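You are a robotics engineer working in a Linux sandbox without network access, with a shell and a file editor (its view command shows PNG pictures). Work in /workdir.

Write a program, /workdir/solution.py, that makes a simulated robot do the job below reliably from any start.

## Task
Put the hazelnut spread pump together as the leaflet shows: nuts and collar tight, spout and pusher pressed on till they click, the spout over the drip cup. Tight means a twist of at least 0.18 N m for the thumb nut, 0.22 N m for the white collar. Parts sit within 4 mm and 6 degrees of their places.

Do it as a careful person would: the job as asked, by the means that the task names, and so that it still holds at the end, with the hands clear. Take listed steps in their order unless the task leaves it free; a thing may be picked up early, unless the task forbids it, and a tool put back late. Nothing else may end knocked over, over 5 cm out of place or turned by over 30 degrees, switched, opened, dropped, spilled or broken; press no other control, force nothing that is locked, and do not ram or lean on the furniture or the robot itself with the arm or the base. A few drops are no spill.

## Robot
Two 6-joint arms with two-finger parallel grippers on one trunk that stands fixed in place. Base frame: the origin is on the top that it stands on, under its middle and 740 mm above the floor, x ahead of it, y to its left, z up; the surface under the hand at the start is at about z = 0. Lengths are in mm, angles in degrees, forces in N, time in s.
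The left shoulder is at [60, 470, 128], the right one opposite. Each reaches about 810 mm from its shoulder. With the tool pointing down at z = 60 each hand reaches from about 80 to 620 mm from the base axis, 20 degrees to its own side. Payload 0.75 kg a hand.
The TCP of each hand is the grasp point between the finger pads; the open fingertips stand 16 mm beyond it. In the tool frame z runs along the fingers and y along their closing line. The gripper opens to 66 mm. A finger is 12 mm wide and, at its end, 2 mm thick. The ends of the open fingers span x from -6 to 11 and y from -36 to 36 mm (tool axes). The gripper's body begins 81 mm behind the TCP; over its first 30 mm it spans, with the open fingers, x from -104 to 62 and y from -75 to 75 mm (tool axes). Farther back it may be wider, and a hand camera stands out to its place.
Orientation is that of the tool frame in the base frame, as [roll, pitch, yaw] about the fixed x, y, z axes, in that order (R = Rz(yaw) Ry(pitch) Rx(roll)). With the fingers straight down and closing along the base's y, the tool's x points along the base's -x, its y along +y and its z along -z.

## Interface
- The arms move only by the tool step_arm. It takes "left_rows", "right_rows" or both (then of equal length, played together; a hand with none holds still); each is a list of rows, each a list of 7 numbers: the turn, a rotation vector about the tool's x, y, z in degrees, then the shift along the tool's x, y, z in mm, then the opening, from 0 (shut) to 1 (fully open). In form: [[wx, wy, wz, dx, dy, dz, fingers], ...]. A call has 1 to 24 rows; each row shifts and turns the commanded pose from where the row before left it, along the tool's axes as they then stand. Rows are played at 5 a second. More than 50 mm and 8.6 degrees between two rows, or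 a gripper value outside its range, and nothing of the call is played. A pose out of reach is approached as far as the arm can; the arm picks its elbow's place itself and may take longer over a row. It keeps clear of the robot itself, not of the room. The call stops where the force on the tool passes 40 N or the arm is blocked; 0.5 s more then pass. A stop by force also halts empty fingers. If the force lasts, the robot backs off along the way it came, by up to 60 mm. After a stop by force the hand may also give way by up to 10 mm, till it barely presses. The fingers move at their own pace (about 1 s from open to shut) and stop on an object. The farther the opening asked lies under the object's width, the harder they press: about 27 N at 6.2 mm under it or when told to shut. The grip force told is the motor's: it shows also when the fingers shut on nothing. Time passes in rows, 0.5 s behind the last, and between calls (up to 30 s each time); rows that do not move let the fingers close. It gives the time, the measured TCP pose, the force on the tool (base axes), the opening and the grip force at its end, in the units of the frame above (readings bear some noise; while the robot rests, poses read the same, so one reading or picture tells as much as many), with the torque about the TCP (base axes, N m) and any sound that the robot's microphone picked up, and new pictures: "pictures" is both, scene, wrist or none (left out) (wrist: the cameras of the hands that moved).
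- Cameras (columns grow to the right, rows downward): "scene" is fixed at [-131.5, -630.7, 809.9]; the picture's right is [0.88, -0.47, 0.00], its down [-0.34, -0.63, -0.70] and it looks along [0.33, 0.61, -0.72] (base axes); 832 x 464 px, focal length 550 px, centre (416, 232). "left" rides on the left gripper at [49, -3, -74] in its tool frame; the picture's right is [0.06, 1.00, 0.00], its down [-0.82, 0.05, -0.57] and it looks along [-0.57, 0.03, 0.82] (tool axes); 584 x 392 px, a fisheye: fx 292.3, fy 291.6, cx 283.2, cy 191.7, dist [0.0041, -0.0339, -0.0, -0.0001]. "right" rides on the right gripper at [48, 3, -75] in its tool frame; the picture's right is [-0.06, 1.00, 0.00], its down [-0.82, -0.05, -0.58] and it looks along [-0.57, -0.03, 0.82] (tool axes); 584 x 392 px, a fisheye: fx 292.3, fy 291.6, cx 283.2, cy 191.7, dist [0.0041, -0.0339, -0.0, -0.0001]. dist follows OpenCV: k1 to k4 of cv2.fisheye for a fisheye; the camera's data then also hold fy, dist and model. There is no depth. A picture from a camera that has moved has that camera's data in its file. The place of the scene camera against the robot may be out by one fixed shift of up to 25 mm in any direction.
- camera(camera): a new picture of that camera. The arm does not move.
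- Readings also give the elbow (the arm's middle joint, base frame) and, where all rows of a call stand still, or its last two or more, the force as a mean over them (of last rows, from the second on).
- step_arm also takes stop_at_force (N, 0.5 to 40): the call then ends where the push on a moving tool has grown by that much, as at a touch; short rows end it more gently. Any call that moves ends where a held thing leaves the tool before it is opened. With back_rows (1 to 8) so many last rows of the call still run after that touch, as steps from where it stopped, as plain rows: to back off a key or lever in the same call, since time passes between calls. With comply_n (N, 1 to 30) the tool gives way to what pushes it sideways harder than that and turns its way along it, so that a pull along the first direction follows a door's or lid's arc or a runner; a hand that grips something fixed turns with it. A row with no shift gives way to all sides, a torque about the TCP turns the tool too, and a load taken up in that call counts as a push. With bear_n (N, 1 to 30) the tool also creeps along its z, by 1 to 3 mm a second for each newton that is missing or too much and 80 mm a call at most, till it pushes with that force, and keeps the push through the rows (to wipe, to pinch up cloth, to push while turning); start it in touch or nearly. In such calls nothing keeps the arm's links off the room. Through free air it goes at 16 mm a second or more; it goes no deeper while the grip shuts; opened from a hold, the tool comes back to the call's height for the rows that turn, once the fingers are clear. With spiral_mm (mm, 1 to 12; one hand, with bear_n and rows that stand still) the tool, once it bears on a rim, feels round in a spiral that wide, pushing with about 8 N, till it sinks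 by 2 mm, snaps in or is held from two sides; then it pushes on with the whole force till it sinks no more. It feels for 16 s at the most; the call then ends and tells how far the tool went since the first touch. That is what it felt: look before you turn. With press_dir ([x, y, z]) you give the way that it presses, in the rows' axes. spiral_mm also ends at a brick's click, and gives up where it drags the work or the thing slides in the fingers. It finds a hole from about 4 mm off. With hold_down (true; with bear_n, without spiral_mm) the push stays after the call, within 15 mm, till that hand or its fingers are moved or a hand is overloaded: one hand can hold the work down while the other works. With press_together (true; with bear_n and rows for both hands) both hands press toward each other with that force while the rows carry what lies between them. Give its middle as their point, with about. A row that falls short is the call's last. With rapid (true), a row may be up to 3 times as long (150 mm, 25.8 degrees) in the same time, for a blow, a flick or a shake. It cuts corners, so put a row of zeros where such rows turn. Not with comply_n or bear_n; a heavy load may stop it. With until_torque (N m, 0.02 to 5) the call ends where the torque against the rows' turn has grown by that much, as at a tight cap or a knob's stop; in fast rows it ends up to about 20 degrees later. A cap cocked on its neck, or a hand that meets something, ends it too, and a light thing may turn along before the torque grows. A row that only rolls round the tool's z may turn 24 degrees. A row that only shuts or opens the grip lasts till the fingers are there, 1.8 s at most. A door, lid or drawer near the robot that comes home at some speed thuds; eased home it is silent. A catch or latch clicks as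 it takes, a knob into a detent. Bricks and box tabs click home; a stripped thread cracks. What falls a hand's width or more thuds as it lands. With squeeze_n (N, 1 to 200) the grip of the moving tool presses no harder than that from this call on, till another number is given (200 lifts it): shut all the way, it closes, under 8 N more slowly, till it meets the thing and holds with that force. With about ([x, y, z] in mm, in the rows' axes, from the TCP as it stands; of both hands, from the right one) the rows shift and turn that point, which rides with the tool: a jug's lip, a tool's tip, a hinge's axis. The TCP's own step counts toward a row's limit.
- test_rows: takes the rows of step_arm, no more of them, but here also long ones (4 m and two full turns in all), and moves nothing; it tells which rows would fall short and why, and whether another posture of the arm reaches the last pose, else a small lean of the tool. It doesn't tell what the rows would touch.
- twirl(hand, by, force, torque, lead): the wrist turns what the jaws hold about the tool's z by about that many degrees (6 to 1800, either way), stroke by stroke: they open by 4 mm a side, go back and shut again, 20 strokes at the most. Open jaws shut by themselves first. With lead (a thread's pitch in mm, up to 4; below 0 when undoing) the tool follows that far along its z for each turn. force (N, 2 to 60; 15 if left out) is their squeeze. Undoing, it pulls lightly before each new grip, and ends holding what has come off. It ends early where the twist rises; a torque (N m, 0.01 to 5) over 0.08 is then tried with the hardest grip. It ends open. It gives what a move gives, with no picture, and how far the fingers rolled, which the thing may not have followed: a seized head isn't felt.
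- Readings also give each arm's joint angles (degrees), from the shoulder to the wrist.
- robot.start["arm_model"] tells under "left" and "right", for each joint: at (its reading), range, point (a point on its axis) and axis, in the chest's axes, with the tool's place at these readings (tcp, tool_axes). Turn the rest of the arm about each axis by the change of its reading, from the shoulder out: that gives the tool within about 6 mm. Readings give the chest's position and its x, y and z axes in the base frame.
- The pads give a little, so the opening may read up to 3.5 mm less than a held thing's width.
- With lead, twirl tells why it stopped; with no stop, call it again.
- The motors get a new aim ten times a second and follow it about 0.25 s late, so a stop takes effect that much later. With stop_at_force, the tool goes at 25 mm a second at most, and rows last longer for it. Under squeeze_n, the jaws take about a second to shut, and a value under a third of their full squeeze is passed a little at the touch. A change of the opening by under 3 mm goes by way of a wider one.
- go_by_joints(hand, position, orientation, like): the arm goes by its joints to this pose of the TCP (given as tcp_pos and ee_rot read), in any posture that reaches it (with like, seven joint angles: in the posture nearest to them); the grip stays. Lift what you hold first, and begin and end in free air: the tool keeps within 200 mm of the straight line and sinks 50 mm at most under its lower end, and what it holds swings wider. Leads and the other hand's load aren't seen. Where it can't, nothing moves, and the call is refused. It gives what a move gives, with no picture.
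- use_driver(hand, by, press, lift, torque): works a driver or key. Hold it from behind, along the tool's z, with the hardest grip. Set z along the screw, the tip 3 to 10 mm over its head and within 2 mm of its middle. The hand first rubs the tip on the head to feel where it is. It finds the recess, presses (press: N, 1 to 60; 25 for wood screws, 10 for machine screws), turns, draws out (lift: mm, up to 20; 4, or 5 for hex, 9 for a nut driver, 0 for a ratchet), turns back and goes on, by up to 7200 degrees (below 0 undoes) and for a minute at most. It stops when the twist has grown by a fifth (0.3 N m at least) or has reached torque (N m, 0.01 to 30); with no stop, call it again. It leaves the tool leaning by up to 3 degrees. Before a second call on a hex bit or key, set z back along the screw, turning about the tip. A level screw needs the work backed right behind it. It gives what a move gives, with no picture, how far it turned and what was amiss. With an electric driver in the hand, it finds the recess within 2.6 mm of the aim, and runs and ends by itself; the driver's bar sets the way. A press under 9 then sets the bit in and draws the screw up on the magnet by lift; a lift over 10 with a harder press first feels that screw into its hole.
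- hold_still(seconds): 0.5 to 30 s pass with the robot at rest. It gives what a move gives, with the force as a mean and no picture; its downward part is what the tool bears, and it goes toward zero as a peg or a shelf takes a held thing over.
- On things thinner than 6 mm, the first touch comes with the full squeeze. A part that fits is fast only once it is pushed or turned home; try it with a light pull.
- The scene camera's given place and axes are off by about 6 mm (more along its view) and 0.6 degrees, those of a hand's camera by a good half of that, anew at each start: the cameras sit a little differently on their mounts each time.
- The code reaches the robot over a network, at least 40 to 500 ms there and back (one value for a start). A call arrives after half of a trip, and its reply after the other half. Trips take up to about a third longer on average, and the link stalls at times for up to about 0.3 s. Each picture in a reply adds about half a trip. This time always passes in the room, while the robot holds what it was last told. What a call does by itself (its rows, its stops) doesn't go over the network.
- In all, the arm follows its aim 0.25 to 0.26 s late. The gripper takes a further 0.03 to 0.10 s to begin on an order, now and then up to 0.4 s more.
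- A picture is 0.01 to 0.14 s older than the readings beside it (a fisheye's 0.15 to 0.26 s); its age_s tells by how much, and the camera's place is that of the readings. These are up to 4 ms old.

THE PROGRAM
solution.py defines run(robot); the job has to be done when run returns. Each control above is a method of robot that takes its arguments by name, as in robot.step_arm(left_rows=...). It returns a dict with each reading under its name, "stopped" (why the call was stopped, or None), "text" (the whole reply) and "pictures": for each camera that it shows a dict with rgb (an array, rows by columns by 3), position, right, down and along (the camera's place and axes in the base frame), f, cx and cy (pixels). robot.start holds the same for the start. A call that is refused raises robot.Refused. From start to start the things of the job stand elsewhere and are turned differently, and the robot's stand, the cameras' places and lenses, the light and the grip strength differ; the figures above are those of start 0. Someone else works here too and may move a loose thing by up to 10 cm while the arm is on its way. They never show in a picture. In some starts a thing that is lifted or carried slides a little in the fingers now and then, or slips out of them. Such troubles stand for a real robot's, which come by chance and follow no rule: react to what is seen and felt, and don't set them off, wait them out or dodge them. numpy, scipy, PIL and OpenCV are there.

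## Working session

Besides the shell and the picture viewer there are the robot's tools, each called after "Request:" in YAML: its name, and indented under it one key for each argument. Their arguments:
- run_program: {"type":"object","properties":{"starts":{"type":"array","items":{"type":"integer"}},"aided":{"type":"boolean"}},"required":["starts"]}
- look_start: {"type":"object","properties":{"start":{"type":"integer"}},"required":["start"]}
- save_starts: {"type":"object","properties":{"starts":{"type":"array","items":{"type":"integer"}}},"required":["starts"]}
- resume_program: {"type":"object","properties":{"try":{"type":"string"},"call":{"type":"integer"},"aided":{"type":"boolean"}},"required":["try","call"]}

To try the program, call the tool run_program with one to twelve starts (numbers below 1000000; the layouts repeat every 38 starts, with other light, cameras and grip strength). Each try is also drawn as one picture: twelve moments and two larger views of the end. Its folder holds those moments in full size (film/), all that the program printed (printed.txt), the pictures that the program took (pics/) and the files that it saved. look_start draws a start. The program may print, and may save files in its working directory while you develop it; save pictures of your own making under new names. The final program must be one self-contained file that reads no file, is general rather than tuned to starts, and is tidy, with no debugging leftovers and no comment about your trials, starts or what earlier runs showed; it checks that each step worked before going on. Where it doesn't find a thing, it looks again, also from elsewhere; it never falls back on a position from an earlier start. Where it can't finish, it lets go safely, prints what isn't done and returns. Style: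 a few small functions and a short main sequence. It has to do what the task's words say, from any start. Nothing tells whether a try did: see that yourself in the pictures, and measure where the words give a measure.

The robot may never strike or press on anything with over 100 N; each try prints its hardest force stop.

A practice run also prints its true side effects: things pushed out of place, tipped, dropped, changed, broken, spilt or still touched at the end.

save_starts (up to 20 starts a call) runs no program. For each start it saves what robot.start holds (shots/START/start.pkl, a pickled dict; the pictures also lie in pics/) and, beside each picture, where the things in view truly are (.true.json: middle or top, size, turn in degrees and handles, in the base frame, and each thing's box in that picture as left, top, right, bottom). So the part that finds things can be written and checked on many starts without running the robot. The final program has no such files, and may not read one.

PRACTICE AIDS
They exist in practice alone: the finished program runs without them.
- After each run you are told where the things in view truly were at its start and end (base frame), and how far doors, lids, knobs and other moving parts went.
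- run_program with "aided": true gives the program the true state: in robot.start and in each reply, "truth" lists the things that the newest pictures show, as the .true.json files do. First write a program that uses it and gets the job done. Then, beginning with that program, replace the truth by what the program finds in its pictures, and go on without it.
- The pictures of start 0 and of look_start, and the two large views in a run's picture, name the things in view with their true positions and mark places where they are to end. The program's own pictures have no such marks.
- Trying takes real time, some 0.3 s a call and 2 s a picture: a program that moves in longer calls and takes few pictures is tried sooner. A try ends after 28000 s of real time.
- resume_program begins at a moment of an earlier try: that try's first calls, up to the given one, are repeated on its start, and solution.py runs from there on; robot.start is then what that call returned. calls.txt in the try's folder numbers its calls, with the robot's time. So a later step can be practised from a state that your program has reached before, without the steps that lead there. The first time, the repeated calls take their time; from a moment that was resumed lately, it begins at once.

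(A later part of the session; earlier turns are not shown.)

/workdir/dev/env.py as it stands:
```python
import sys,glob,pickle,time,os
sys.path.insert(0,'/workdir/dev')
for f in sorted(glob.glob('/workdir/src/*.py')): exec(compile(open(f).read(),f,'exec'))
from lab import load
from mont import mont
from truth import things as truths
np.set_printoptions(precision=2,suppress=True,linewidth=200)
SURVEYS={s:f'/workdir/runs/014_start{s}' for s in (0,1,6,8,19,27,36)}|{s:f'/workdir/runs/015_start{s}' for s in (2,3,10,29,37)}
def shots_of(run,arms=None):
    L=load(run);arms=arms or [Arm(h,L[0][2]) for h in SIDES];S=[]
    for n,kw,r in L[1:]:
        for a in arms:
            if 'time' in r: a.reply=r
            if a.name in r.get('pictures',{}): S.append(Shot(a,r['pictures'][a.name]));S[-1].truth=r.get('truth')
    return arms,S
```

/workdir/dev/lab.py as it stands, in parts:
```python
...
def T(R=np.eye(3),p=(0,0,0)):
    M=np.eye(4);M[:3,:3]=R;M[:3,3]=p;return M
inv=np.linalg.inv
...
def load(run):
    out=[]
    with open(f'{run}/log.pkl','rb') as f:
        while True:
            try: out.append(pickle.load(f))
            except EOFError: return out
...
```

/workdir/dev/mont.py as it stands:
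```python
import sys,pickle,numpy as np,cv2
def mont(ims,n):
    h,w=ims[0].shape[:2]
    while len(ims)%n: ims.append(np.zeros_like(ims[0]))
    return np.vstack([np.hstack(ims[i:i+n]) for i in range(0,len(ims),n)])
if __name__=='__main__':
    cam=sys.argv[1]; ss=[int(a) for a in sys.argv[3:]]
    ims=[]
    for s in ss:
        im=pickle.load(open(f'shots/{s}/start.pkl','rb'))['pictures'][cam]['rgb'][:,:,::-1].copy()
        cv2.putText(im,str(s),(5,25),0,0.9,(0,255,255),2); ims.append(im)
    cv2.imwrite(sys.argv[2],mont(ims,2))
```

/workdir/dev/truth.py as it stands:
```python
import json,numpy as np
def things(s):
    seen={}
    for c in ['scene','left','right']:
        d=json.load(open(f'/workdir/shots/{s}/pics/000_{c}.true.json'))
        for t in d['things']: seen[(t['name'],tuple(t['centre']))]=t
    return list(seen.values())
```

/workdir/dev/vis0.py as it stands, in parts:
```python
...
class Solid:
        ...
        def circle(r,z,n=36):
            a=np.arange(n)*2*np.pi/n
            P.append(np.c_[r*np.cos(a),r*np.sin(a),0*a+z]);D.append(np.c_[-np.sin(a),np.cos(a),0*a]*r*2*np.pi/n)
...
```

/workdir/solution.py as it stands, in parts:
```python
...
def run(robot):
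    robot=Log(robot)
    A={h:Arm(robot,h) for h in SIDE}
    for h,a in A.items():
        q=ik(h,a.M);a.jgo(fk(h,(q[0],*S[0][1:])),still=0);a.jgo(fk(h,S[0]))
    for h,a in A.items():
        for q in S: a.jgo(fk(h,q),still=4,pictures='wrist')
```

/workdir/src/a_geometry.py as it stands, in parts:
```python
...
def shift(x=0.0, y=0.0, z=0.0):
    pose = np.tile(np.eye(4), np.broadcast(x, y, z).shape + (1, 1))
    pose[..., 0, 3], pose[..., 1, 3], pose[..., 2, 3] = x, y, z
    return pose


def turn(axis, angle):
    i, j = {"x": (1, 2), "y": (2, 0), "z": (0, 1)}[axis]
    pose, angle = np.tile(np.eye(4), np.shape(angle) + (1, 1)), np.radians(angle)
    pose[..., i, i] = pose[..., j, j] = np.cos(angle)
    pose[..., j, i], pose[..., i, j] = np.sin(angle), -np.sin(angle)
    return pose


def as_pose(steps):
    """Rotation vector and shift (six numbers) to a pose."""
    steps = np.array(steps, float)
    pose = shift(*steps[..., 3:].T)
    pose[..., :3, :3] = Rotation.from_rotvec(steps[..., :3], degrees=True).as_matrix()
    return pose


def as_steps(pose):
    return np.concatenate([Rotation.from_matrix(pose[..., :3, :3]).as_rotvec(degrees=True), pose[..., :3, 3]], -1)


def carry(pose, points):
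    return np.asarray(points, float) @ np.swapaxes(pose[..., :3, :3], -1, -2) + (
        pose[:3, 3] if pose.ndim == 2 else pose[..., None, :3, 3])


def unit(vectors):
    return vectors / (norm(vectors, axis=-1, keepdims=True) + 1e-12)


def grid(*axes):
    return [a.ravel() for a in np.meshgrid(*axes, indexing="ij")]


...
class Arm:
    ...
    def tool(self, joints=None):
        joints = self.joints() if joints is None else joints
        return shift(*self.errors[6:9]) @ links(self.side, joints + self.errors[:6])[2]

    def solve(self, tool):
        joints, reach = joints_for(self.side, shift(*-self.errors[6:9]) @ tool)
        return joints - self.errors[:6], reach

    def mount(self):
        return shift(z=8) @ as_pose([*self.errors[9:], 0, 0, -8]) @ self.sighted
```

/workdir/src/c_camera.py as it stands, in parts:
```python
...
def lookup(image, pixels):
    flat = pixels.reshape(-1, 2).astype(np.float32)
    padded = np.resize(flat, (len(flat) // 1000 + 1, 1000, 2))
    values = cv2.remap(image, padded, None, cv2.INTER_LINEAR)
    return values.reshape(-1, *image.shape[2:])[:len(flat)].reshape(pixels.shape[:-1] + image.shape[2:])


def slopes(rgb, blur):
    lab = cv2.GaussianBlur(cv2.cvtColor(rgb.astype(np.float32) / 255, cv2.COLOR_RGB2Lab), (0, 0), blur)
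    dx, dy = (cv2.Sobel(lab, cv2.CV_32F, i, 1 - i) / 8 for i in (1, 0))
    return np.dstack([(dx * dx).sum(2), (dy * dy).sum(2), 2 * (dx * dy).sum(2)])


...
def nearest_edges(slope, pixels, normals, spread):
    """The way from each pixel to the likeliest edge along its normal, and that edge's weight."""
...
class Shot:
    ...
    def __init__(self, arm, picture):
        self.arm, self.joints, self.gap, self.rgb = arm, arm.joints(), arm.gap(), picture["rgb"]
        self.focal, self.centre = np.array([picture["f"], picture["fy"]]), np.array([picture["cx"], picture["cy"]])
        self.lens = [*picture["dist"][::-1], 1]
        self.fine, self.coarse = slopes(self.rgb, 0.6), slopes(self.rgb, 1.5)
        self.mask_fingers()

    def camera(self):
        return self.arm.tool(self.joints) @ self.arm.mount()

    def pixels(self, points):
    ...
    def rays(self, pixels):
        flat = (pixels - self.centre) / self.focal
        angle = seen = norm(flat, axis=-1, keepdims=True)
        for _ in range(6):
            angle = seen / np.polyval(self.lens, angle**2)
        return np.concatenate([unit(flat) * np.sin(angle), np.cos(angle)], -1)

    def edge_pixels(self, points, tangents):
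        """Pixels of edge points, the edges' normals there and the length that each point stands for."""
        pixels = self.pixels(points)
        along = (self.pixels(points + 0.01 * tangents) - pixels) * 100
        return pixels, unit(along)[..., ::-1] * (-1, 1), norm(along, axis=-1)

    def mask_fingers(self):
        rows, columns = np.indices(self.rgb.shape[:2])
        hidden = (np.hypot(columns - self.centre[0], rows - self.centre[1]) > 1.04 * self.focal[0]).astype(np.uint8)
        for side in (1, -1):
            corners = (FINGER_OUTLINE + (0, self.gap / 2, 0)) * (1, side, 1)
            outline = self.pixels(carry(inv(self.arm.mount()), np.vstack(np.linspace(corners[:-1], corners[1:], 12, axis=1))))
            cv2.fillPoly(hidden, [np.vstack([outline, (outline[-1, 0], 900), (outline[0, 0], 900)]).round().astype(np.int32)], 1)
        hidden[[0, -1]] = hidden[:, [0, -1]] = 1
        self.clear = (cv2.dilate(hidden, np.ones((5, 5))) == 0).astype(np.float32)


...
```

View /tmp/a.png

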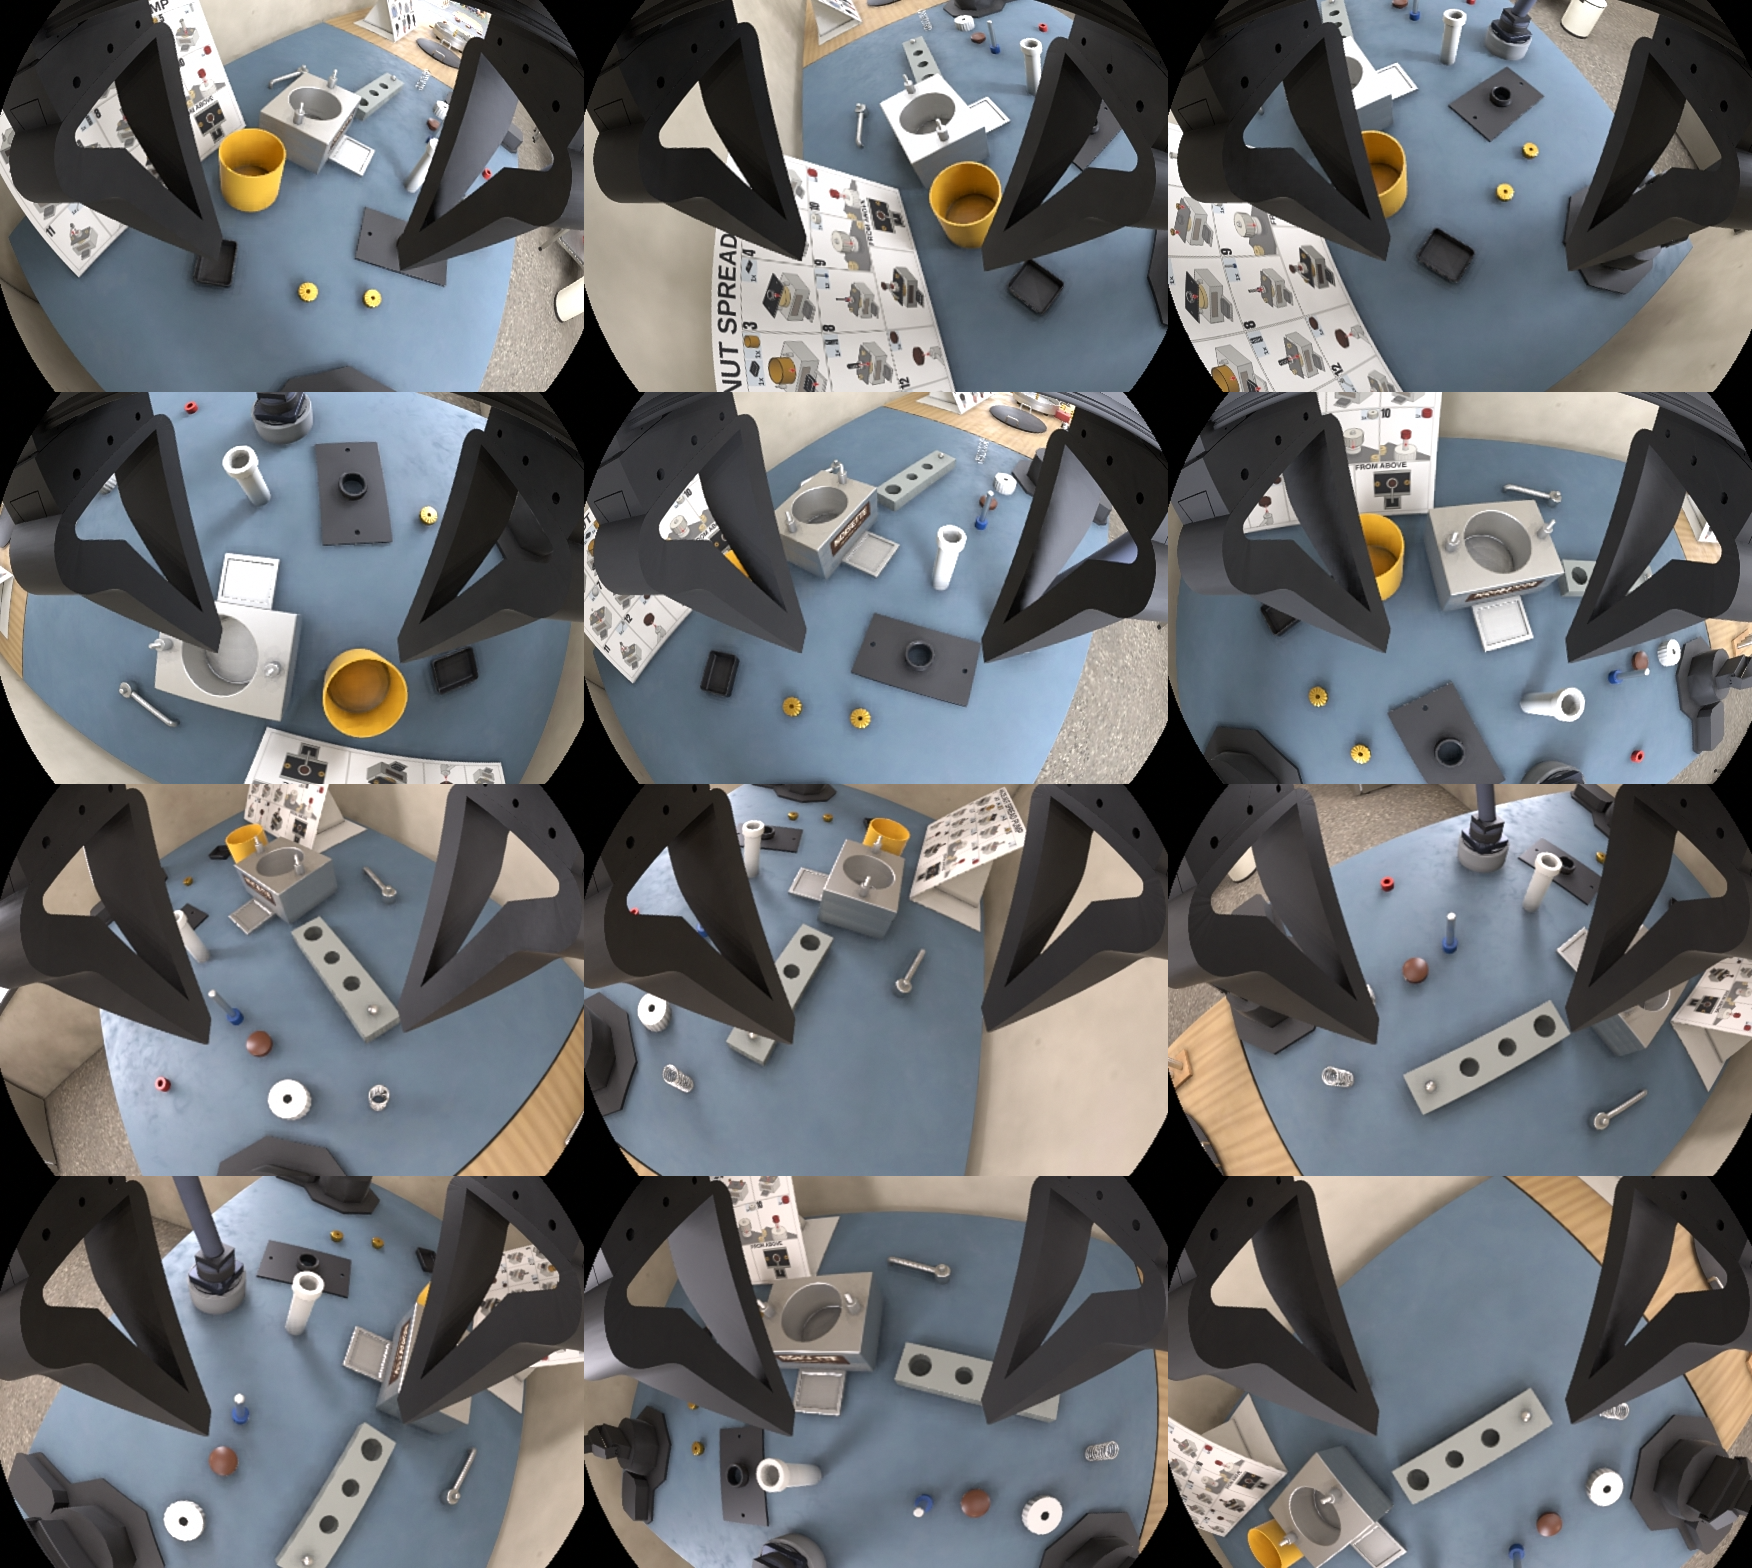

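```bash
cd /workdir; cat > src/b_things.py <<'E'
# ---------------------------------------------------------------- things

def stretch(start, end, count):
    """Points along a line, each with the step that it stands for."""
    step = (np.array(end, float) - start) / count
    return np.hstack([start + np.outer(np.arange(count) + 0.5, step), np.tile(step, (count, 1))])


def rim(size, height):
    """Points and steps around a circle (size is its radius) or a rectangle (its half widths)."""
    if np.isscalar(size):
        count = int(24 + size)
        angle = np.arange(count) * 2 * np.pi / count
        x, y, step = size * np.cos(angle), size * np.sin(angle), 2 * np.pi / count
        return np.c_[x, y, 0 * x + height, -y * step, x * step, 0 * x]
    corners = np.array([(1, 1, 1), (-1, 1, 1), (-1, -1, 1), (1, -1, 1)]) * (*size, height)
    return np.vstack([stretch(corners[i - 1], corners[i], int(8 + size[1 - i % 2] / 4)) for i in range(4)])


class Solid:
    """A cylinder, a box or (without height) a ball, along the z of its place, with or without a bore."""

    def __init__(self, colour, size, low, high, bore=0, place=np.eye(4)):
        self.colour, self.size, self.low, self.high, self.bore, self.place = colour, size, low, high, bore, place
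        self.round, self.ball = np.isscalar(size), low == high
        self.rims = [rim(size, low), rim(size, high)] + ([rim(bore, high)] if bore else [])

    def edges(self, eye):
        """Points and steps along the edges and, as seen from the eye, the outline."""
        if self.ball:
            to_eye = eye - (0, 0, self.low)
            share = min(self.size**2 / (to_eye @ to_eye), 0.9)
            facing = turn("z", np.degrees(np.arctan2(eye[1], eye[0]))) @ turn("y", np.degrees(np.arccos(unit(to_eye)[2])))
            outline = rim(self.size * np.sqrt(1 - share), share * norm(to_eye))
            return np.hstack([carry(shift(z=self.low) @ facing, outline[:, :3]), outline[:, 3:] @ facing[:3, :3].T])
        if self.round:
            angles = np.arctan2(eye[1], eye[0]) + np.arccos(min(1, self.size / (np.hypot(*eye[:2]) + 1e-9))) * np.array([1, -1])
            feet = self.size * np.c_[np.cos(angles), np.sin(angles)]
        else:
            feet = np.array([(1, 1), (-1, 1), (-1, -1), (1, -1)]) * self.size
        count = int(4 + (self.high - self.low) / 5)
        return np.vstack(self.rims + [stretch((*foot, self.low), (*foot, self.high), count) for foot in feet])

    def hides(self, eye, points):
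        """Which points it hides from the eye."""
        way = points - eye + 1e-9

        def between(axis, low, high):
            a, b = (low - eye[axis]) / way[:, axis], (high - eye[axis]) / way[:, axis]
            return np.minimum(a, b), np.maximum(a, b)

        def within(size, margin):
            if np.isscalar(size):
                a, b = (way[:, :2] ** 2).sum(1), way[:, :2] @ eye[:2]
                root = np.sqrt(np.maximum(b * b - a * (eye[:2] @ eye[:2] - (size + margin) ** 2), 0))
                return (-b - root) / a, (-b + root) / a
            (a, b), (c, d) = (between(i, -size[i] - margin, size[i] + margin) for i in (0, 1))
            return np.maximum(a, c), np.minimum(b, d)

        core = 0.65 * self.size if self.ball else -0.1
        (a, b), (c, d) = within(core if self.ball else self.size, -0.1), between(2, self.low - core, self.high + core)
        enters, leaves = np.maximum(np.maximum(a, c), 0), np.minimum(np.minimum(b, d), 1 - 0.3 / norm(way, axis=1))
        a, b = within(self.bore, 0.1) if self.bore else (1, 0)
        return (leaves > enters + 1e-6) & ~((a <= enters) & (b >= leaves))

    def distance(self, points):
        """How far points lie outside of it (negative inside), its bore counting as filled."""
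        x, y, z = np.moveaxis(points, -1, 0)
        if self.ball:
            return np.sqrt(x * x + y * y + (z - self.low) ** 2) - self.size
        outside = [np.hypot(x, y) - self.size] if self.round else [abs(x) - self.size[0], abs(y) - self.size[1]]
        outside.append(np.maximum(self.low - z, z - self.high))
        return np.sqrt(sum(np.maximum(o, 0) ** 2 for o in outside)) + np.minimum(np.max(outside, 0), 0)


STUDS = [shift(x=72), shift(x=-72)]
SHAPES = {
    "housing": [Solid("light", (88, 66), 0, 82.5, 50.5), Solid("light", (42, 40), 0, 9, (36.5, 32.5), shift(y=-100))]
    + [Solid("light", *size, 0, stud) for stud in STUDS for size in ((8, 82.5, 105), (2.8, 105, 127))],
    "drip cup": [Solid("dark", (35, 27.5), 0, 18)],
    "liner": [Solid("yellow", 48.75, 0, 93, 46.9)],
    "cover": [Solid("dark", (88, 52), 0, 6), Solid("dark", 20.7, 6, 24, 16.9)]
    + [Solid("dark", 3.6, 5.8, 6.01, 0, stud) for stud in STUDS],
    "thumb nut": [Solid("yellow", 13.7, 0, 16, 3.3)],
    "barrel": [Solid("light", 16, 0, 108), Solid("light", 20.9, 108, 122, 13.6)],
    "ball": [Solid("light", 7.8, 8, 8)],
    "spring": [Solid("light", 12, 0, 70, 10)],
    "piston": [Solid("blue", 12.2, 0, 17), Solid("light", 5.8, 17, 92)],
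    "collar": [Solid("light", 27.2, 0, 28, 6.5)],
    "portion ring": [Solid("red", 11.9, 0, 16, 6.3)],
    "spout": [Solid("light", 13.4, 0, 25.5), Solid("light", 4.9, 25.5, 37), Solid("light", 5, 13.4, 108, 0, shift(z=16) @ turn("x", 90))],
    "pusher": [Solid("brown", 19.9, 4, 17)],
    "block": [Solid("light", (120, 30), 0, 28)],
}


class Thing:
    """Something that stands on the table, sits on another thing or is held in a hand."""

    def __init__(self, name, pose=None):
        self.name, self.solids, self.base, self.place = name, SHAPES[name], None, pose
        corners = np.vstack([carry(s.place, np.vstack(s.rims)[:, :3]) for s in self.solids])
        self.middle = (corners.min(0) + corners.max(0)) / 2
        self.radius = norm(corners - self.middle, axis=1).max()

    @property
    def pose(self):
        return self.place if self.base is None else self.base.pose @ self.place

    def put(self, pose, base=None):
        self.base, self.place = base, pose if base is None else inv(base.pose) @ pose

    def centre(self):
        return carry(self.pose, self.middle)

    def rides_on(self, other):
        return self is other or self.base is other

    def edges(self, eye):
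        found = []
        for solid in self.solids:
            pose = self.pose @ solid.place
            edges = solid.edges(carry(inv(pose), eye))
            found.append(np.hstack([carry(pose, edges[:, :3]), edges[:, 3:] @ pose[:3, :3].T]))
        return np.vstack(found)

    def hides(self, eye, points):
        to_centre, hidden = self.centre() - eye, np.zeros(len(points), bool)
        near = norm(np.cross(unit(points - eye), to_centre), axis=1) < self.radius
        for solid in self.solids if near.any() else ():
            back = inv(self.pose @ solid.place)
            hidden[near] |= solid.hides(carry(back, eye), carry(back, points[near]))
        return hidden

    def distance(self, points):
        return np.min([s.distance(carry(inv(self.pose @ s.place), points)) for s in self.solids], 0)
E
python3 - <<'E'
import re
s=open('/workdir/src/c_camera.py').read()
s=s.replace("""        self.fine, self.coarse = slopes(self.rgb, 0.6), slopes(self.rgb, 1.5)
        self.mask_fingers()

    def camera(self):
        return self.arm.tool(self.joints) @ self.arm.mount()
""","""        self.fine, self.coarse, self.error = slopes(self.rgb, 0.6), slopes(self.rgb, 1.5), np.eye(4)
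        self.mask_fingers()

    def camera(self):
        return self.error @ self.arm.tool(self.joints) @ self.arm.mount()
""")
s=s.replace("""    def mask_fingers(self):""","""    def outline(self, things, scene):
        \"\"\"The points of these things' edges that show: owners, points (camera's frame), pixels, normals, weights.\"\"\"
        camera = self.camera()
        edges = [thing.edges(camera[:3, 3]) for thing in things]
        owners, edges = np.repeat(np.arange(len(things)), [len(e) for e in edges]), np.vstack(edges)
        points = carry(inv(camera), edges[:, :3])
        pixels, normals, lengths = self.edge_pixels(points, edges[:, 3:] @ camera[:3, :3])
        shows = (lookup(self.clear, pixels) > 0.9) & (points[:, 2] > 20)
        for thing in scene:
            shows[shows] = ~thing.hides(camera[:3, 3], edges[shows, :3])
        return owners[shows], points[shows], pixels[shows], normals[shows], np.minimum(lengths[shows] / 3, 2)

    def mask_fingers(self):""")
open('/workdir/src/c_camera.py','w').write(s)
E
cat > src/d_finding.py <<'E'
# ---------------------------------------------------------------- measuring and finding

ON_TABLE = (0.01, 0.01, 30, 30, 30, 0.01)
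CAMERA_SLACK = (0.15, 0.15, 0.15, 0.5, 0.5, 0.5)


def edge_terms(shot, things, scene, pivots, moved, spread):
    """How far the edges in a shot lie from those of the things, and how that changes with steps about the pivots."""
    owners, points, pixels, normals, weights = shot.outline(things, scene)
    way, sharp = nearest_edges(shot.fine, pixels, normals, spread)
    slope = ((shot.pixels(points + 0.01 * np.eye(3)[:, None]) - pixels) * normals).sum(2).T * 100
    columns = np.zeros((len(points), len(pivots), 6))
    for i, sign in moved.items():
        back = inv(pivots[i]) @ shot.camera()
        along = slope @ back[:3, :3].T * np.array(sign)[owners, None]
        columns[:, i] = np.hstack([np.radians(np.cross(carry(back, points), along)), along])
    return columns.reshape(len(points), 6 * len(pivots)), way, weights * sharp


def fit(shots, scene, loose, marks=(), slack=CAMERA_SLACK, passes=(4, 2.5, 1.5, 1, 1)):
    """Moves the loose things (thing, pivot, spread of its six steps) till their edges lie on those in the shots.

    Each camera may be off by its slack; the marks are things that stay put and so tell by how much.
    """
    movers, pivots, spreads = map(list, zip(*loose))
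    things = [t for t in scene if t in marks or any(t.rides_on(m) for m in movers)]
    starts = [(m.place, inv(m.pose @ inv(m.place))) for m in movers]
    errors, pivots = [s.error for s in shots], pivots + [s.camera() for s in shots]
    prior = np.diag(np.concatenate(spreads + list(np.broadcast_to(slack, (len(shots), 6)))) ** -2.0)
    steps, moved = np.zeros(len(prior)), {i: [t.rides_on(m) for t in things] for i, m in enumerate(movers)}
    for spread in passes:
        terms = [edge_terms(shot, things, scene, pivots, {**moved, len(movers) + k: [-1] * len(things)}, spread)
                 for k, shot in enumerate(shots)]
        slope, way, weights = map(np.concatenate, zip(*terms))
        change = np.zeros(len(steps))
        for _ in range(4):
            weighted = slope.T * weights / (1 + ((way - slope @ change) / (0.5 * spread + 0.1)) ** 2) ** 2
            change = np.linalg.solve(weighted @ slope + prior, weighted @ way - prior @ steps)
        steps += change
        moves = np.array(pivots) @ as_pose(steps.reshape(-1, 6)) @ inv(pivots)
        for mover, (place, to_base), move in zip(movers, starts, moves):
            mover.place = to_base @ move @ inv(to_base) @ place
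        for shot, error, move in zip(shots, errors, moves[len(movers):]):
            shot.error = move @ error
    return np.sqrt(np.diag(inv(weighted @ slope + prior))).reshape(-1, 6)
E
cat >> dev/env.py <<'E'
NAMES={'pump housing':'housing','yellow liner':'liner','pump cover':'cover','white barrel':'barrel','valve ball':'ball','return spring':'spring','blue piston':'piston','red portion ring':'portion ring','drip cup':'drip cup','thumb nut':'thumb nut','white collar':'collar','steel spout':'spout','brown pusher':'pusher','draining block':'block','pump leaflet':'leaflet'}
def true_pose(t):
    n=NAMES[t['name']];M=shift(*t['centre'][:2],t['foot_top_z'][0])@turn('z',t['yaw'])
    if n=='housing': M=M@shift(y=37)
    if n=='spout': M=M@shift(y=48)
    return M
def true_scene(s):
    return [Thing(NAMES[t['name']],true_pose(t)) for t in truths(s) if t['name'] in NAMES and NAMES[t['name']] in SHAPES and t['tilt']<5]
def survey(s):
    arms,S=shots_of(SURVEYS[s])
    for a,(e,m) in zip(arms,pickle.load(open(SURVEYS[s]+'/cal.pkl','rb'))): a.errors,a.sighted=e,m
    for x in S: x.mask_fingers()
    return arms,S
def draw(shot,things,scene,z=2,crop=None):
    im=cv2.resize(shot.rgb[...,::-1],None,fx=z,fy=z,interpolation=cv2.INTER_CUBIC)
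    if things:
        o,p,u,n,w=shot.outline(things,scene)
        for a in np.round((u+.5)*z-.5).astype(int): cv2.circle(im,tuple(map(int,a)),1 if z>1 else 0,(0,255,0),-1)
    if crop is not None:
        c=(shot.pixels(carry(inv(shot.camera()),crop[0]))*z).astype(int);h=crop[1]//2
        im=np.pad(im,((h,h),(h,h),(0,0)));c=np.clip(c,0,np.array(im.shape[1::-1])-2*h);im=im[c[1]:c[1]+2*h,c[0]:c[0]+2*h]
    return im[::-1,::-1].copy()
E
cat > dev/t_fit.py <<'E'
from env import *
for s in map(int,sys.argv[1:]) if sys.argv[1:] else SURVEYS:
    arms,S=survey(s);scene=true_scene(s);P0=[t.pose for t in scene];t0=time.time()
    fit(S,scene,[(t,shift(*t.pose[:3,3]),ON_TABLE) for t in scene],passes=(6,5,4,3,2.5,1.5,1,1))
    print(s,'t',round(time.time()-t0,1))
    A=np.array([p[:2,3] for p in P0]);B=np.array([t.pose[:2,3] for t in scene]);a,b=A-A.mean(0),B-B.mean(0)
    ang=np.arctan2(np.cross(np.c_[a,0*a[:,0]],np.c_[b,0*a[:,0]])[:,2].sum(),(a*b).sum());res=b-a@turn('z',np.degrees(ang))[:2,:2].T
    print('  gauge',B.mean(0)-A.mean(0),np.degrees(ang).round(2),'scale',((b*b).sum()/(a*a).sum())**.5,' '.join(f'{t.name[:4]}:{norm(r):.1f}' for t,r in zip(scene,res)))
    E=np.array([as_steps(inv(x.camera())@x.error@x.camera()) for x in S]);print('  cam',E[:13].mean(0),E[13:].mean(0),E.std(0))
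    pickle.dump(([(t.name,t.pose) for t in scene],[x.error for x in S]),open(SURVEYS[s]+'/fit.pkl','wb'))
cv2.imwrite('/tmp/a.png',mont([draw(S[k],scene,scene)[:,200:968] for k in (0,7,13,20)],2))
E
cd dev; export OMP_NUM_THREADS=1; python3 t_fit.py
```

```text
0 t 28.8
  gauge [ 0.59 -1.31] -0.55 scale 0.9978392562180788 hous:1.0 line:1.4 cove:1.1 barr:0.2 ball:3.6 spri:0.6 pist:1.1 port:1.1 drip:0.9 thum:1.8 thum:0.9 coll:0.8 spou:2.1 push:0.9 bloc:0.4
  cam [ 0.03 -0.01 -0.05  0.12 -0.23 -0.06] [ 0.04  0.02  0.07 -0.05 -0.23 -0.07] [0.04 0.06 0.08 0.2  0.13 0.18]
1 t 23.0
  gauge [7.04 2.64] 0.04 scale 1.001813128348714 hous:0.4 line:1.4 cove:0.7 barr:0.8 ball:5.5 spri:0.3 pist:0.3 port:1.0 drip:2.0 thum:2.3 thum:0.6 coll:1.1 spou:1.4 push:0.5 bloc:0.8
  cam [ 0.06  0.01  0.    0.04 -0.14  0.19] [ 0.04 -0.04  0.01  0.08 -0.02  0.03] [0.07 0.08 0.06 0.12 0.16 0.19]
6 t 24.2
  gauge [-0.56 -0.77] -0.08 scale 0.9987772260381961 hous:0.7 line:1.1 cove:1.0 barr:0.7 ball:3.1 spri:0.6 pist:1.1 port:0.3 drip:1.6 thum:1.2 thum:0.9 coll:0.6 spou:1.9 push:0.7 bloc:0.4
  cam [ 0.02 -0.03 -0.02  0.04 -0.14 -0.02] [ 0.06  0.    0.14 -0.04 -0.23  0.07] [0.06 0.05 0.09 0.23 0.19 0.2 ]
8 t 28.6
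  gauge [0.31 2.37] 0.21 scale 0.998848923939162 hous:0.5 line:0.4 cove:0.8 barr:1.1 ball:4.6 spri:0.3 pist:1.2 port:0.6 drip:1.2 thum:2.4 thum:1.1 coll:1.2 spou:2.6 push:1.1 bloc:1.2
  cam [-0.01 -0.05  0.1  -0.02 -0.01 -0.29] [-0.01 -0.03  0.04 -0.08 -0.14 -0.09] [0.08 0.03 0.06 0.21 0.19 0.26]
19 t 25.0
  gauge [-1.58 -1.55] 0.26 scale 1.0030506931015264 hous:0.8 line:0.8 cove:1.4 barr:0.7 ball:4.9 pist:1.3 port:0.5 drip:0.8 thum:1.5 thum:2.2 coll:1.4 spou:1.2 push:1.1 bloc:1.4
  cam [ 0.06  0.01 -0.05  0.1  -0.29  0.22] [ 0.11 -0.01  0.05  0.03 -0.17  0.11] [0.08 0.11 0.09 0.17 0.17 0.21]
27 t 25.3
  gauge [4.77 1.05] 0.16 scale 0.9992466364797126 hous:1.0 line:0.2 cove:0.6 barr:1.8 ball:4.9 spri:1.4 pist:1.3 port:1.9 drip:1.9 thum:1.9 thum:2.4 coll:1.7 spou:1.1 push:2.2 bloc:1.3
  cam [-0.03 -0.12  0.06 -0.15 -0.09 -0.37] [ 0.17 -0.18  0.17 -0.23 -0.3   0.3 ] [0.21 0.11 0.1  0.22 0.33 0.4 ]
36 t 29.0
  gauge [-0.46 -0.73] -0.19 scale 0.9995453655944766 hous:1.1 line:0.1 cove:0.4 barr:1.1 ball:3.0 pist:0.5 port:0.4 drip:1.8 thum:0.3 thum:0.4 coll:0.7 spou:0.3 push:1.0 bloc:1.1
  cam [ 0.02 -0.11  0.18 -0.1  -0.11 -0.21] [ 0.13 -0.14  0.05 -0.21 -0.23  0.31] [0.18 0.1  0.09 0.24 0.34 0.36]
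2 t 27.7
  gauge [2.49 2.72] 0.41 scale 0.9964398349107978 hous:0.2 line:1.0 cove:1.5 barr:1.4 ball:6.2 spri:0.6 pist:0.6 port:2.1 drip:1.3 thum:0.7 thum:1.2 coll:1.3 spou:1.5 push:1.4 bloc:1.5
  cam [-0.03  0.06 -0.01  0.16 -0.2  -0.16] [ 0.01  0.01  0.06  0.08 -0.11 -0.17] [0.07 0.05 0.06 0.21 0.14 0.22]
3 t 20.8
  gauge [-1.57  4.4 ] 0.35 scale 1.0054218149954595 hous:2.2 line:1.2 cove:1.4 barr:1.2 ball:3.0 spri:2.6 pist:0.6 port:4.0 drip:2.1 thum:1.5 thum:1.7 coll:0.5 spou:1.2 push:2.5 bloc:0.7
  cam [ 0.26 -0.    0.16  0.02 -0.33  0.46] [ 0.15 -0.    0.02 -0.09 -0.46  0.24] [0.15 0.2  0.15 0.31 0.28 0.31]
10 t 28.0
  gauge [ 0.74 -0.17] -0.25 scale 1.0010616069704235 hous:1.6 line:2.0 cove:0.9 barr:0.5 ball:2.6 spri:0.2 pist:0.3 port:1.3 drip:0.9 thum:1.4 thum:0.7 coll:0.4 spou:0.4 push:1.4 bloc:0.8
  cam [ 0.15 -0.07 -0.21  0.1  -0.44  0.38] [ 0.12  0.05  0.22 -0.01 -0.28  0.18] [0.15 0.18 0.23 0.2  0.16 0.3 ]
29 t 24.5
  gauge [ 3.51 -2.25] -0.23 scale 1.001168169848288 hous:0.9 line:0.2 cove:0.1 barr:0.5 ball:2.5 spri:1.4 pist:0.8 port:0.4 drip:2.9 thum:1.4 thum:0.7 coll:0.7 spou:1.0 push:0.8 bloc:0.9
  cam [ 0.08  0.01 -0.16  0.17 -0.27  0.44] [ 0.02  0.1   0.04  0.1  -0.04 -0.08] [0.09 0.09 0.12 0.15 0.2  0.35]
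37 t 21.0
  gauge [-0.52  0.06] -0.06 scale 0.9968205082461403 hous:0.5 line:0.7 cove:1.2 barr:0.3 ball:3.2 spri:1.0 port:1.1 drip:2.7 thum:1.0 thum:1.5 coll:2.3 spou:1.2 push:0.2 bloc:1.0
  cam [ 0.02  0.08 -0.05  0.19 -0.12 -0.02] [-0.02  0.06 -0.03  0.09 -0.1  -0.22] [0.09 0.08 0.05 0.2  0.15 0.2 ]
```

View /tmp/a.png

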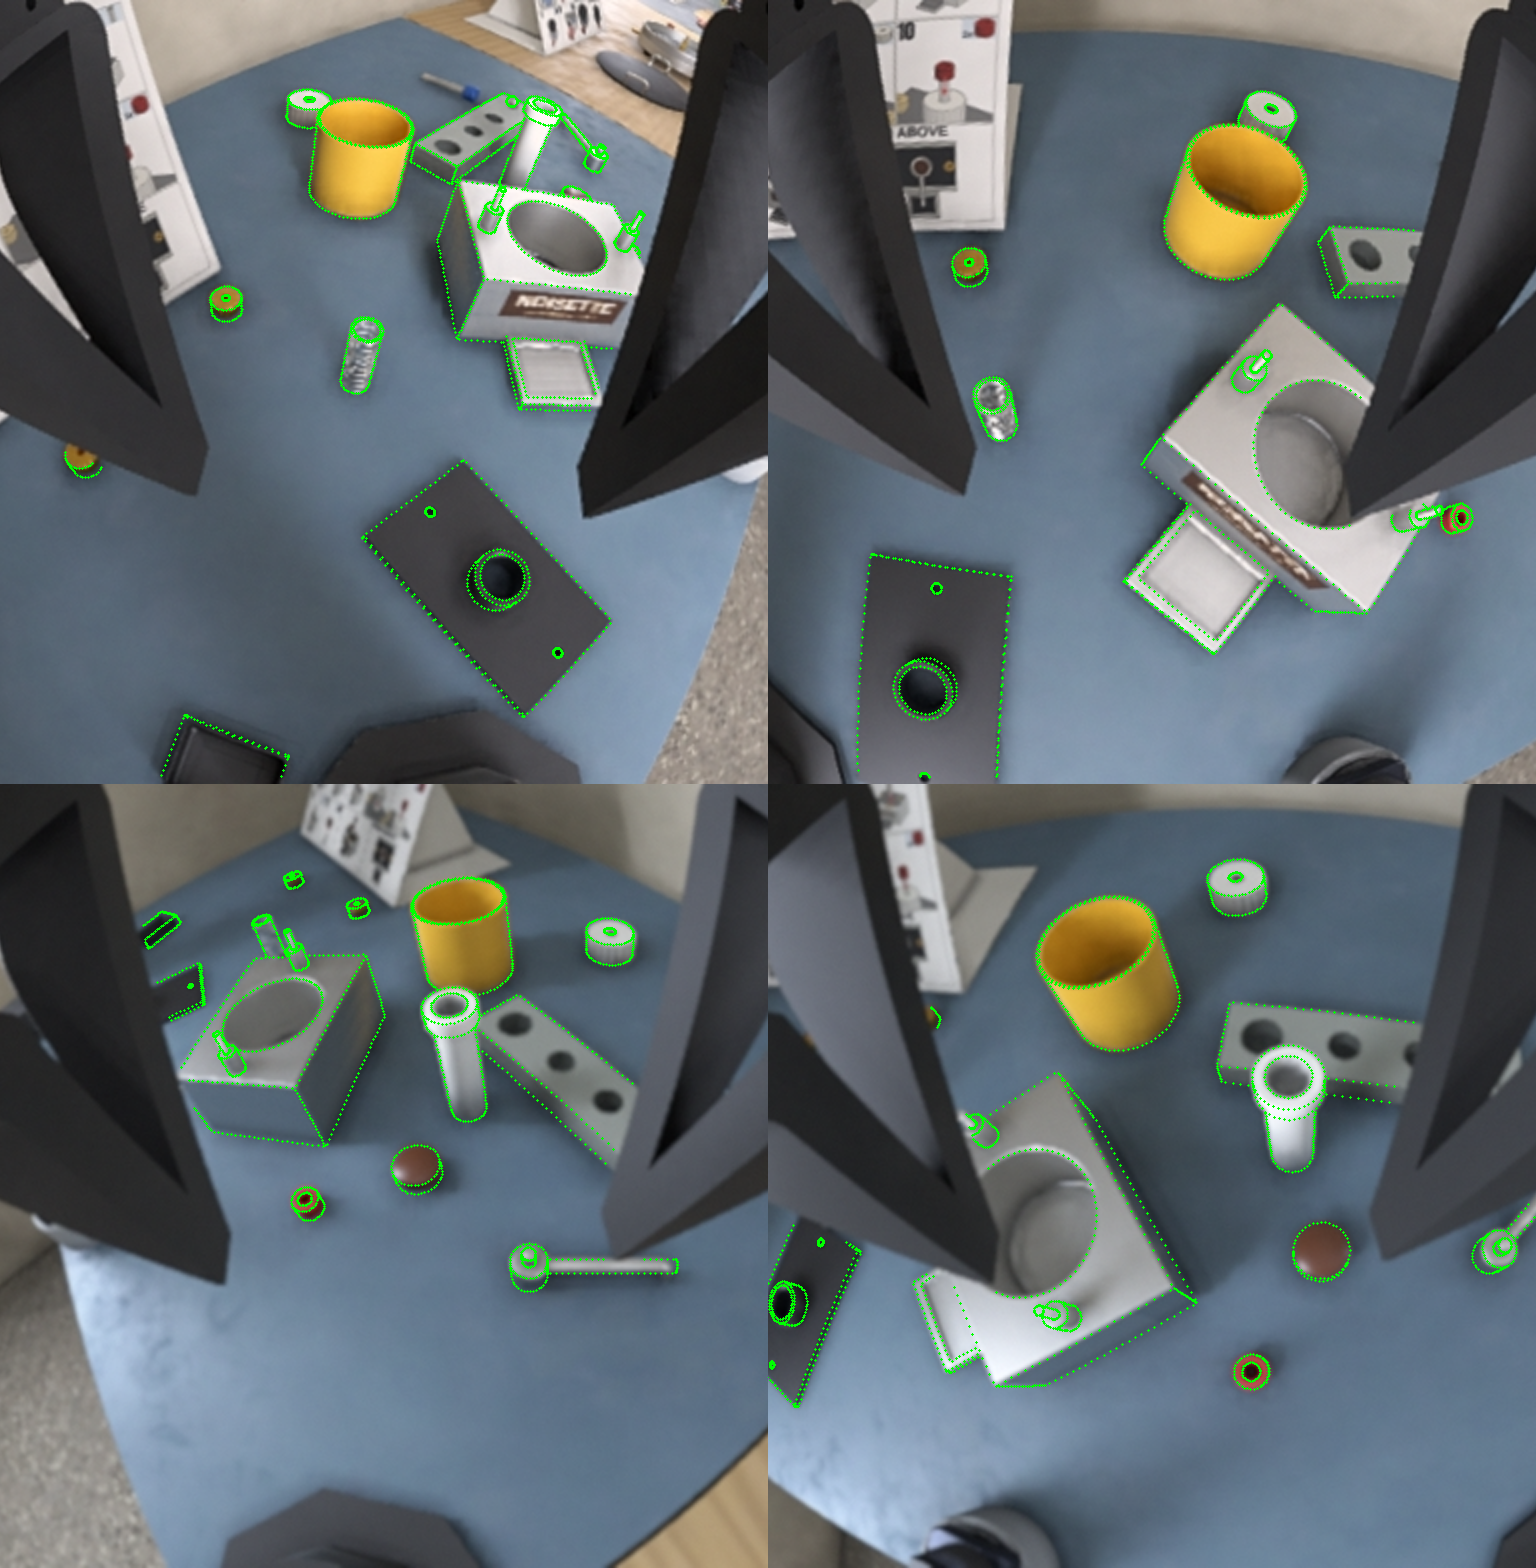

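```bash
cd /workdir/dev; export OMP_NUM_THREADS=1; cat > t_prof.py <<'E'
from env import *
import cProfile,pstats
arms,S=survey(0);scene=true_scene(0)
cProfile.run("fit(S,scene,[(t,shift(*t.pose[:3,3]),ON_TABLE) for t in scene],passes=(3,1))",'/tmp/p')
pstats.Stats('/tmp/p').sort_stats('cumtime').print_stats(18)
E
python3 t_prof.py | tail -24 | cut -c1-150
cat > t_col.py <<'E'
from env import *
import matplotlib; matplotlib.use('Agg'); import matplotlib.pyplot as plt
out={};tabs=[]
for s in SURVEYS:
    arms,S=survey(s);P,E=pickle.load(open(SURVEYS[s]+'/fit.pkl','rb'));scene=[Thing(n,p) for n,p in P]
    for x,e in zip(S,E):
        x.error=e;C=x.camera();u=np.array(grid(np.arange(2,584,4),np.arange(2,392,4))).T.astype(float);u=u[lookup(x.clear,u)>.9]
        d=x.rays(u)@C[:3,:3].T;k=d[:,2]<-.3;u,d=u[k],d[k];p=C[:3,3]-d*C[2,3]/d[:,2:]
        f=np.log(lookup(cv2.GaussianBlur(x.rgb,(0,0),1),u)+4.);f=np.c_[f[:,0]-f[:,1],f[:,2]-f[:,1],f[:,1]]
        ins=(p[:,0]>50)&(p[:,0]<480)&(abs(p[:,1])<450);H=np.array([t.hides(C[:3,3],p-(0,0,1)) for t in scene])
        if ins.sum()<200: continue
        tab=np.median(f[ins&~H.any(0)],0);tabs.append((s,x.arm.side,*tab))
        out.setdefault('table',[]).append((f-tab)[ins&~H.any(0)][::10])
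        for t,h in zip(scene,H): out.setdefault(t.name,[]).append((f-tab)[h&(H.sum(0)==1)][::max(1,h.sum()//40)])
tabs=np.array(tabs)
for s in SURVEYS:
    print(s,*[(tabs[(tabs[:,0]==s)&(tabs[:,1]==k),2:].mean(0),tabs[(tabs[:,0]==s)&(tabs[:,1]==k),2:].std(0)) for k in (1,-1)])
pickle.dump(out,open('/tmp/col.pkl','wb'))
fig,ax=plt.subplots(4,8,figsize=(20,10));ax=ax.reshape(-1,2)
for (n,v),a in zip(out.items(),ax):
    v=np.vstack(v);a[0].hist2d(v[:,0],v[:,1],60,[[-1,2],[-2.5,1]],norm='log');a[0].set_title(n);a[0].grid();a[1].hist2d(v[:,0]-v[:,1],v[:,2],60,[[-2,3],[-2.5,1.5]],norm='log');a[1].grid()
plt.tight_layout();plt.savefig('/tmp/a.png',dpi=80)
E
python3 t_col.py 2>&1 | sed 's/array//g'
```

```text
   Ordered by: cumulative time
   List reduced from 150 to 18 due to restriction <18>

   ncalls  tottime  percall  cumtime  percall filename:lineno(function)
        1    0.000    0.000    7.025    7.025 {built-in method builtins.exec}
        1    0.004    0.004    7.025    7.025 <string>:1(<module>)
        1    3.609    3.609    7.020    7.020 /workdir/src/d_finding.py:20(fit)
       52    0.423    0.008    3.384    0.065 /workdir/src/d_finding.py:7(edge_terms)
       52    0.104    0.002    1.673    0.032 /workdir/src/c_camera.py:75(outline)
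      780    0.116    0.000    0.796    0.001 /workdir/src/b_things.py:127(hides)
      780    0.035    0.000    0.650    0.001 /workdir/src/b_things.py:119(edges)
      910    0.008    0.000    0.495    0.001 /workdir/src/c_camera.py:53(camera)
     1404    0.086    0.000    0.450    0.000 /workdir/src/b_things.py:28(edges)
       52    0.214    0.004    0.444    0.009 /workdir/src/c_camera.py:30(nearest_edges)
      910    0.020    0.000    0.382    0.000 /workdir/src/a_geometry.py:111(tool)
      910    0.050    0.000    0.324    0.000 /workdir/src/a_geometry.py:66(links)
     3224    0.076    0.000    0.255    0.000 /workdir/src/b_things.py:3(stretch)
     1212    0.071    0.000    0.242    0.000 /workdir/src/b_things.py:44(hides)
     6948    0.174    0.000    0.214    0.000 /workdir/src/a_geometry.py:53(carry)
       52    0.109    0.002    0.207    0.004 /workdir/src/c_camera.py:22(contrast)


Traceback (most recent call last):
  File "/workdir/dev/t_col.py", line 2, in <module>
    import matplotlib; matplotlib.use('Agg'); import matplotlib.pyplot as plt
    ^^^^^^^^^^^^^^^^^
ModuleNotFoundError: No module named 'matplotlib'
```

```bash
cd /workdir/dev; export OMP_NUM_THREADS=1; cat > plot.py <<'E'
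import numpy as np,cv2
def hist(x,y,rx,ry,title,n=60,z=4):
    h=np.histogram2d(y,x,n,[ry,rx])[0][::-1];h=np.log1p(h);im=cv2.applyColorMap((255*h/max(h.max(),1e-9)).astype(np.uint8),cv2.COLORMAP_INFERNO);im=cv2.resize(im,None,fx=z,fy=z,interpolation=0);N=n*z
    for v in np.arange(np.ceil(rx[0]*2)/2,rx[1],.5): a=int((v-rx[0])/(rx[1]-rx[0])*N);im[::(1 if v==0 else 6),a]=200
    for v in np.arange(np.ceil(ry[0]*2)/2,ry[1],.5): a=N-1-int((v-ry[0])/(ry[1]-ry[0])*N);im[a,::(1 if v==0 else 6)]=200
    cv2.putText(im,title,(4,14),0,.5,(255,255,0),1);im[:,-2:]=255;im[-2:]=255;return im
E
python3 - <<'E'
s=open('t_col.py').read()
s=s.replace("import matplotlib; matplotlib.use('Agg'); import matplotlib.pyplot as plt","from plot import hist")
s=s[:s.index('fig,ax')]+'''ims=[]
for n,v in out.items():
    v=np.vstack(v);ims+=[hist(v[:,0],v[:,1],(-1,2),(-2.5,1),n,z=3),hist(v[:,0]-v[:,1],v[:,2],(-2,3),(-2.5,1.5),'',z=3)]
cv2.imwrite('/tmp/a.png',mont(ims,8))
'''
open('t_col.py','w').write(s)
E
python3 t_col.py 2>&1 | sed 's/array//g'
```

```text
0 (([-0.15,  0.12,  4.9 ]), ([0.01, 0.  , 0.08])) (([-0.11,  0.11,  4.87]), ([0.  , 0.  , 0.04]))
1 (([-0.17,  0.14,  4.78]), ([0.01, 0.01, 0.13])) (([-0.17,  0.13,  4.93]), ([0.01, 0.  , 0.04]))
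6 (([-0.16,  0.12,  4.87]), ([0.  , 0.  , 0.08])) (([-0.11,  0.07,  4.85]), ([0.  , 0.  , 0.05]))
8 (([-0.17,  0.12,  4.94]), ([0.  , 0.  , 0.09])) (([-0.17,  0.13,  4.88]), ([0.01, 0.  , 0.06]))
19 (([-0.17,  0.11,  4.86]), ([0.  , 0.  , 0.11])) (([-0.18,  0.13,  4.78]), ([0.  , 0.  , 0.06]))
27 (([-0.15,  0.11,  4.91]), ([0.01, 0.  , 0.09])) (([-0.15,  0.11,  4.8 ]), ([0.01, 0.  , 0.04]))
36 (([-0.14,  0.07,  4.75]), ([0.01, 0.01, 0.12])) (([-0.17,  0.1 ,  4.71]), ([0.  , 0.  , 0.04]))
2 (([-0.12,  0.06,  4.97]), ([0.01, 0.  , 0.09])) (([-0.12,  0.06,  4.94]), ([0.  , 0.  , 0.05]))
3 (([-0.15,  0.08,  4.85]), ([0.  , 0.  , 0.05])) (([-0.15,  0.1 ,  4.7 ]), ([0.  , 0.  , 0.05]))
10 (([-0.21,  0.14,  4.9 ]), ([0.  , 0.  , 0.07])) (([-0.22,  0.16,  4.87]), ([0.  , 0.  , 0.04]))
29 (([-0.12,  0.05,  4.89]), ([0.  , 0.  , 0.08])) (([-0.15,  0.1 ,  4.9 ]), ([0.01, 0.  , 0.03]))
37 (([-0.14,  0.13,  4.68]), ([0.  , 0.  , 0.08])) (([-0.18,  0.16,  4.73]), ([0.  , 0.  , 0.05]))
```

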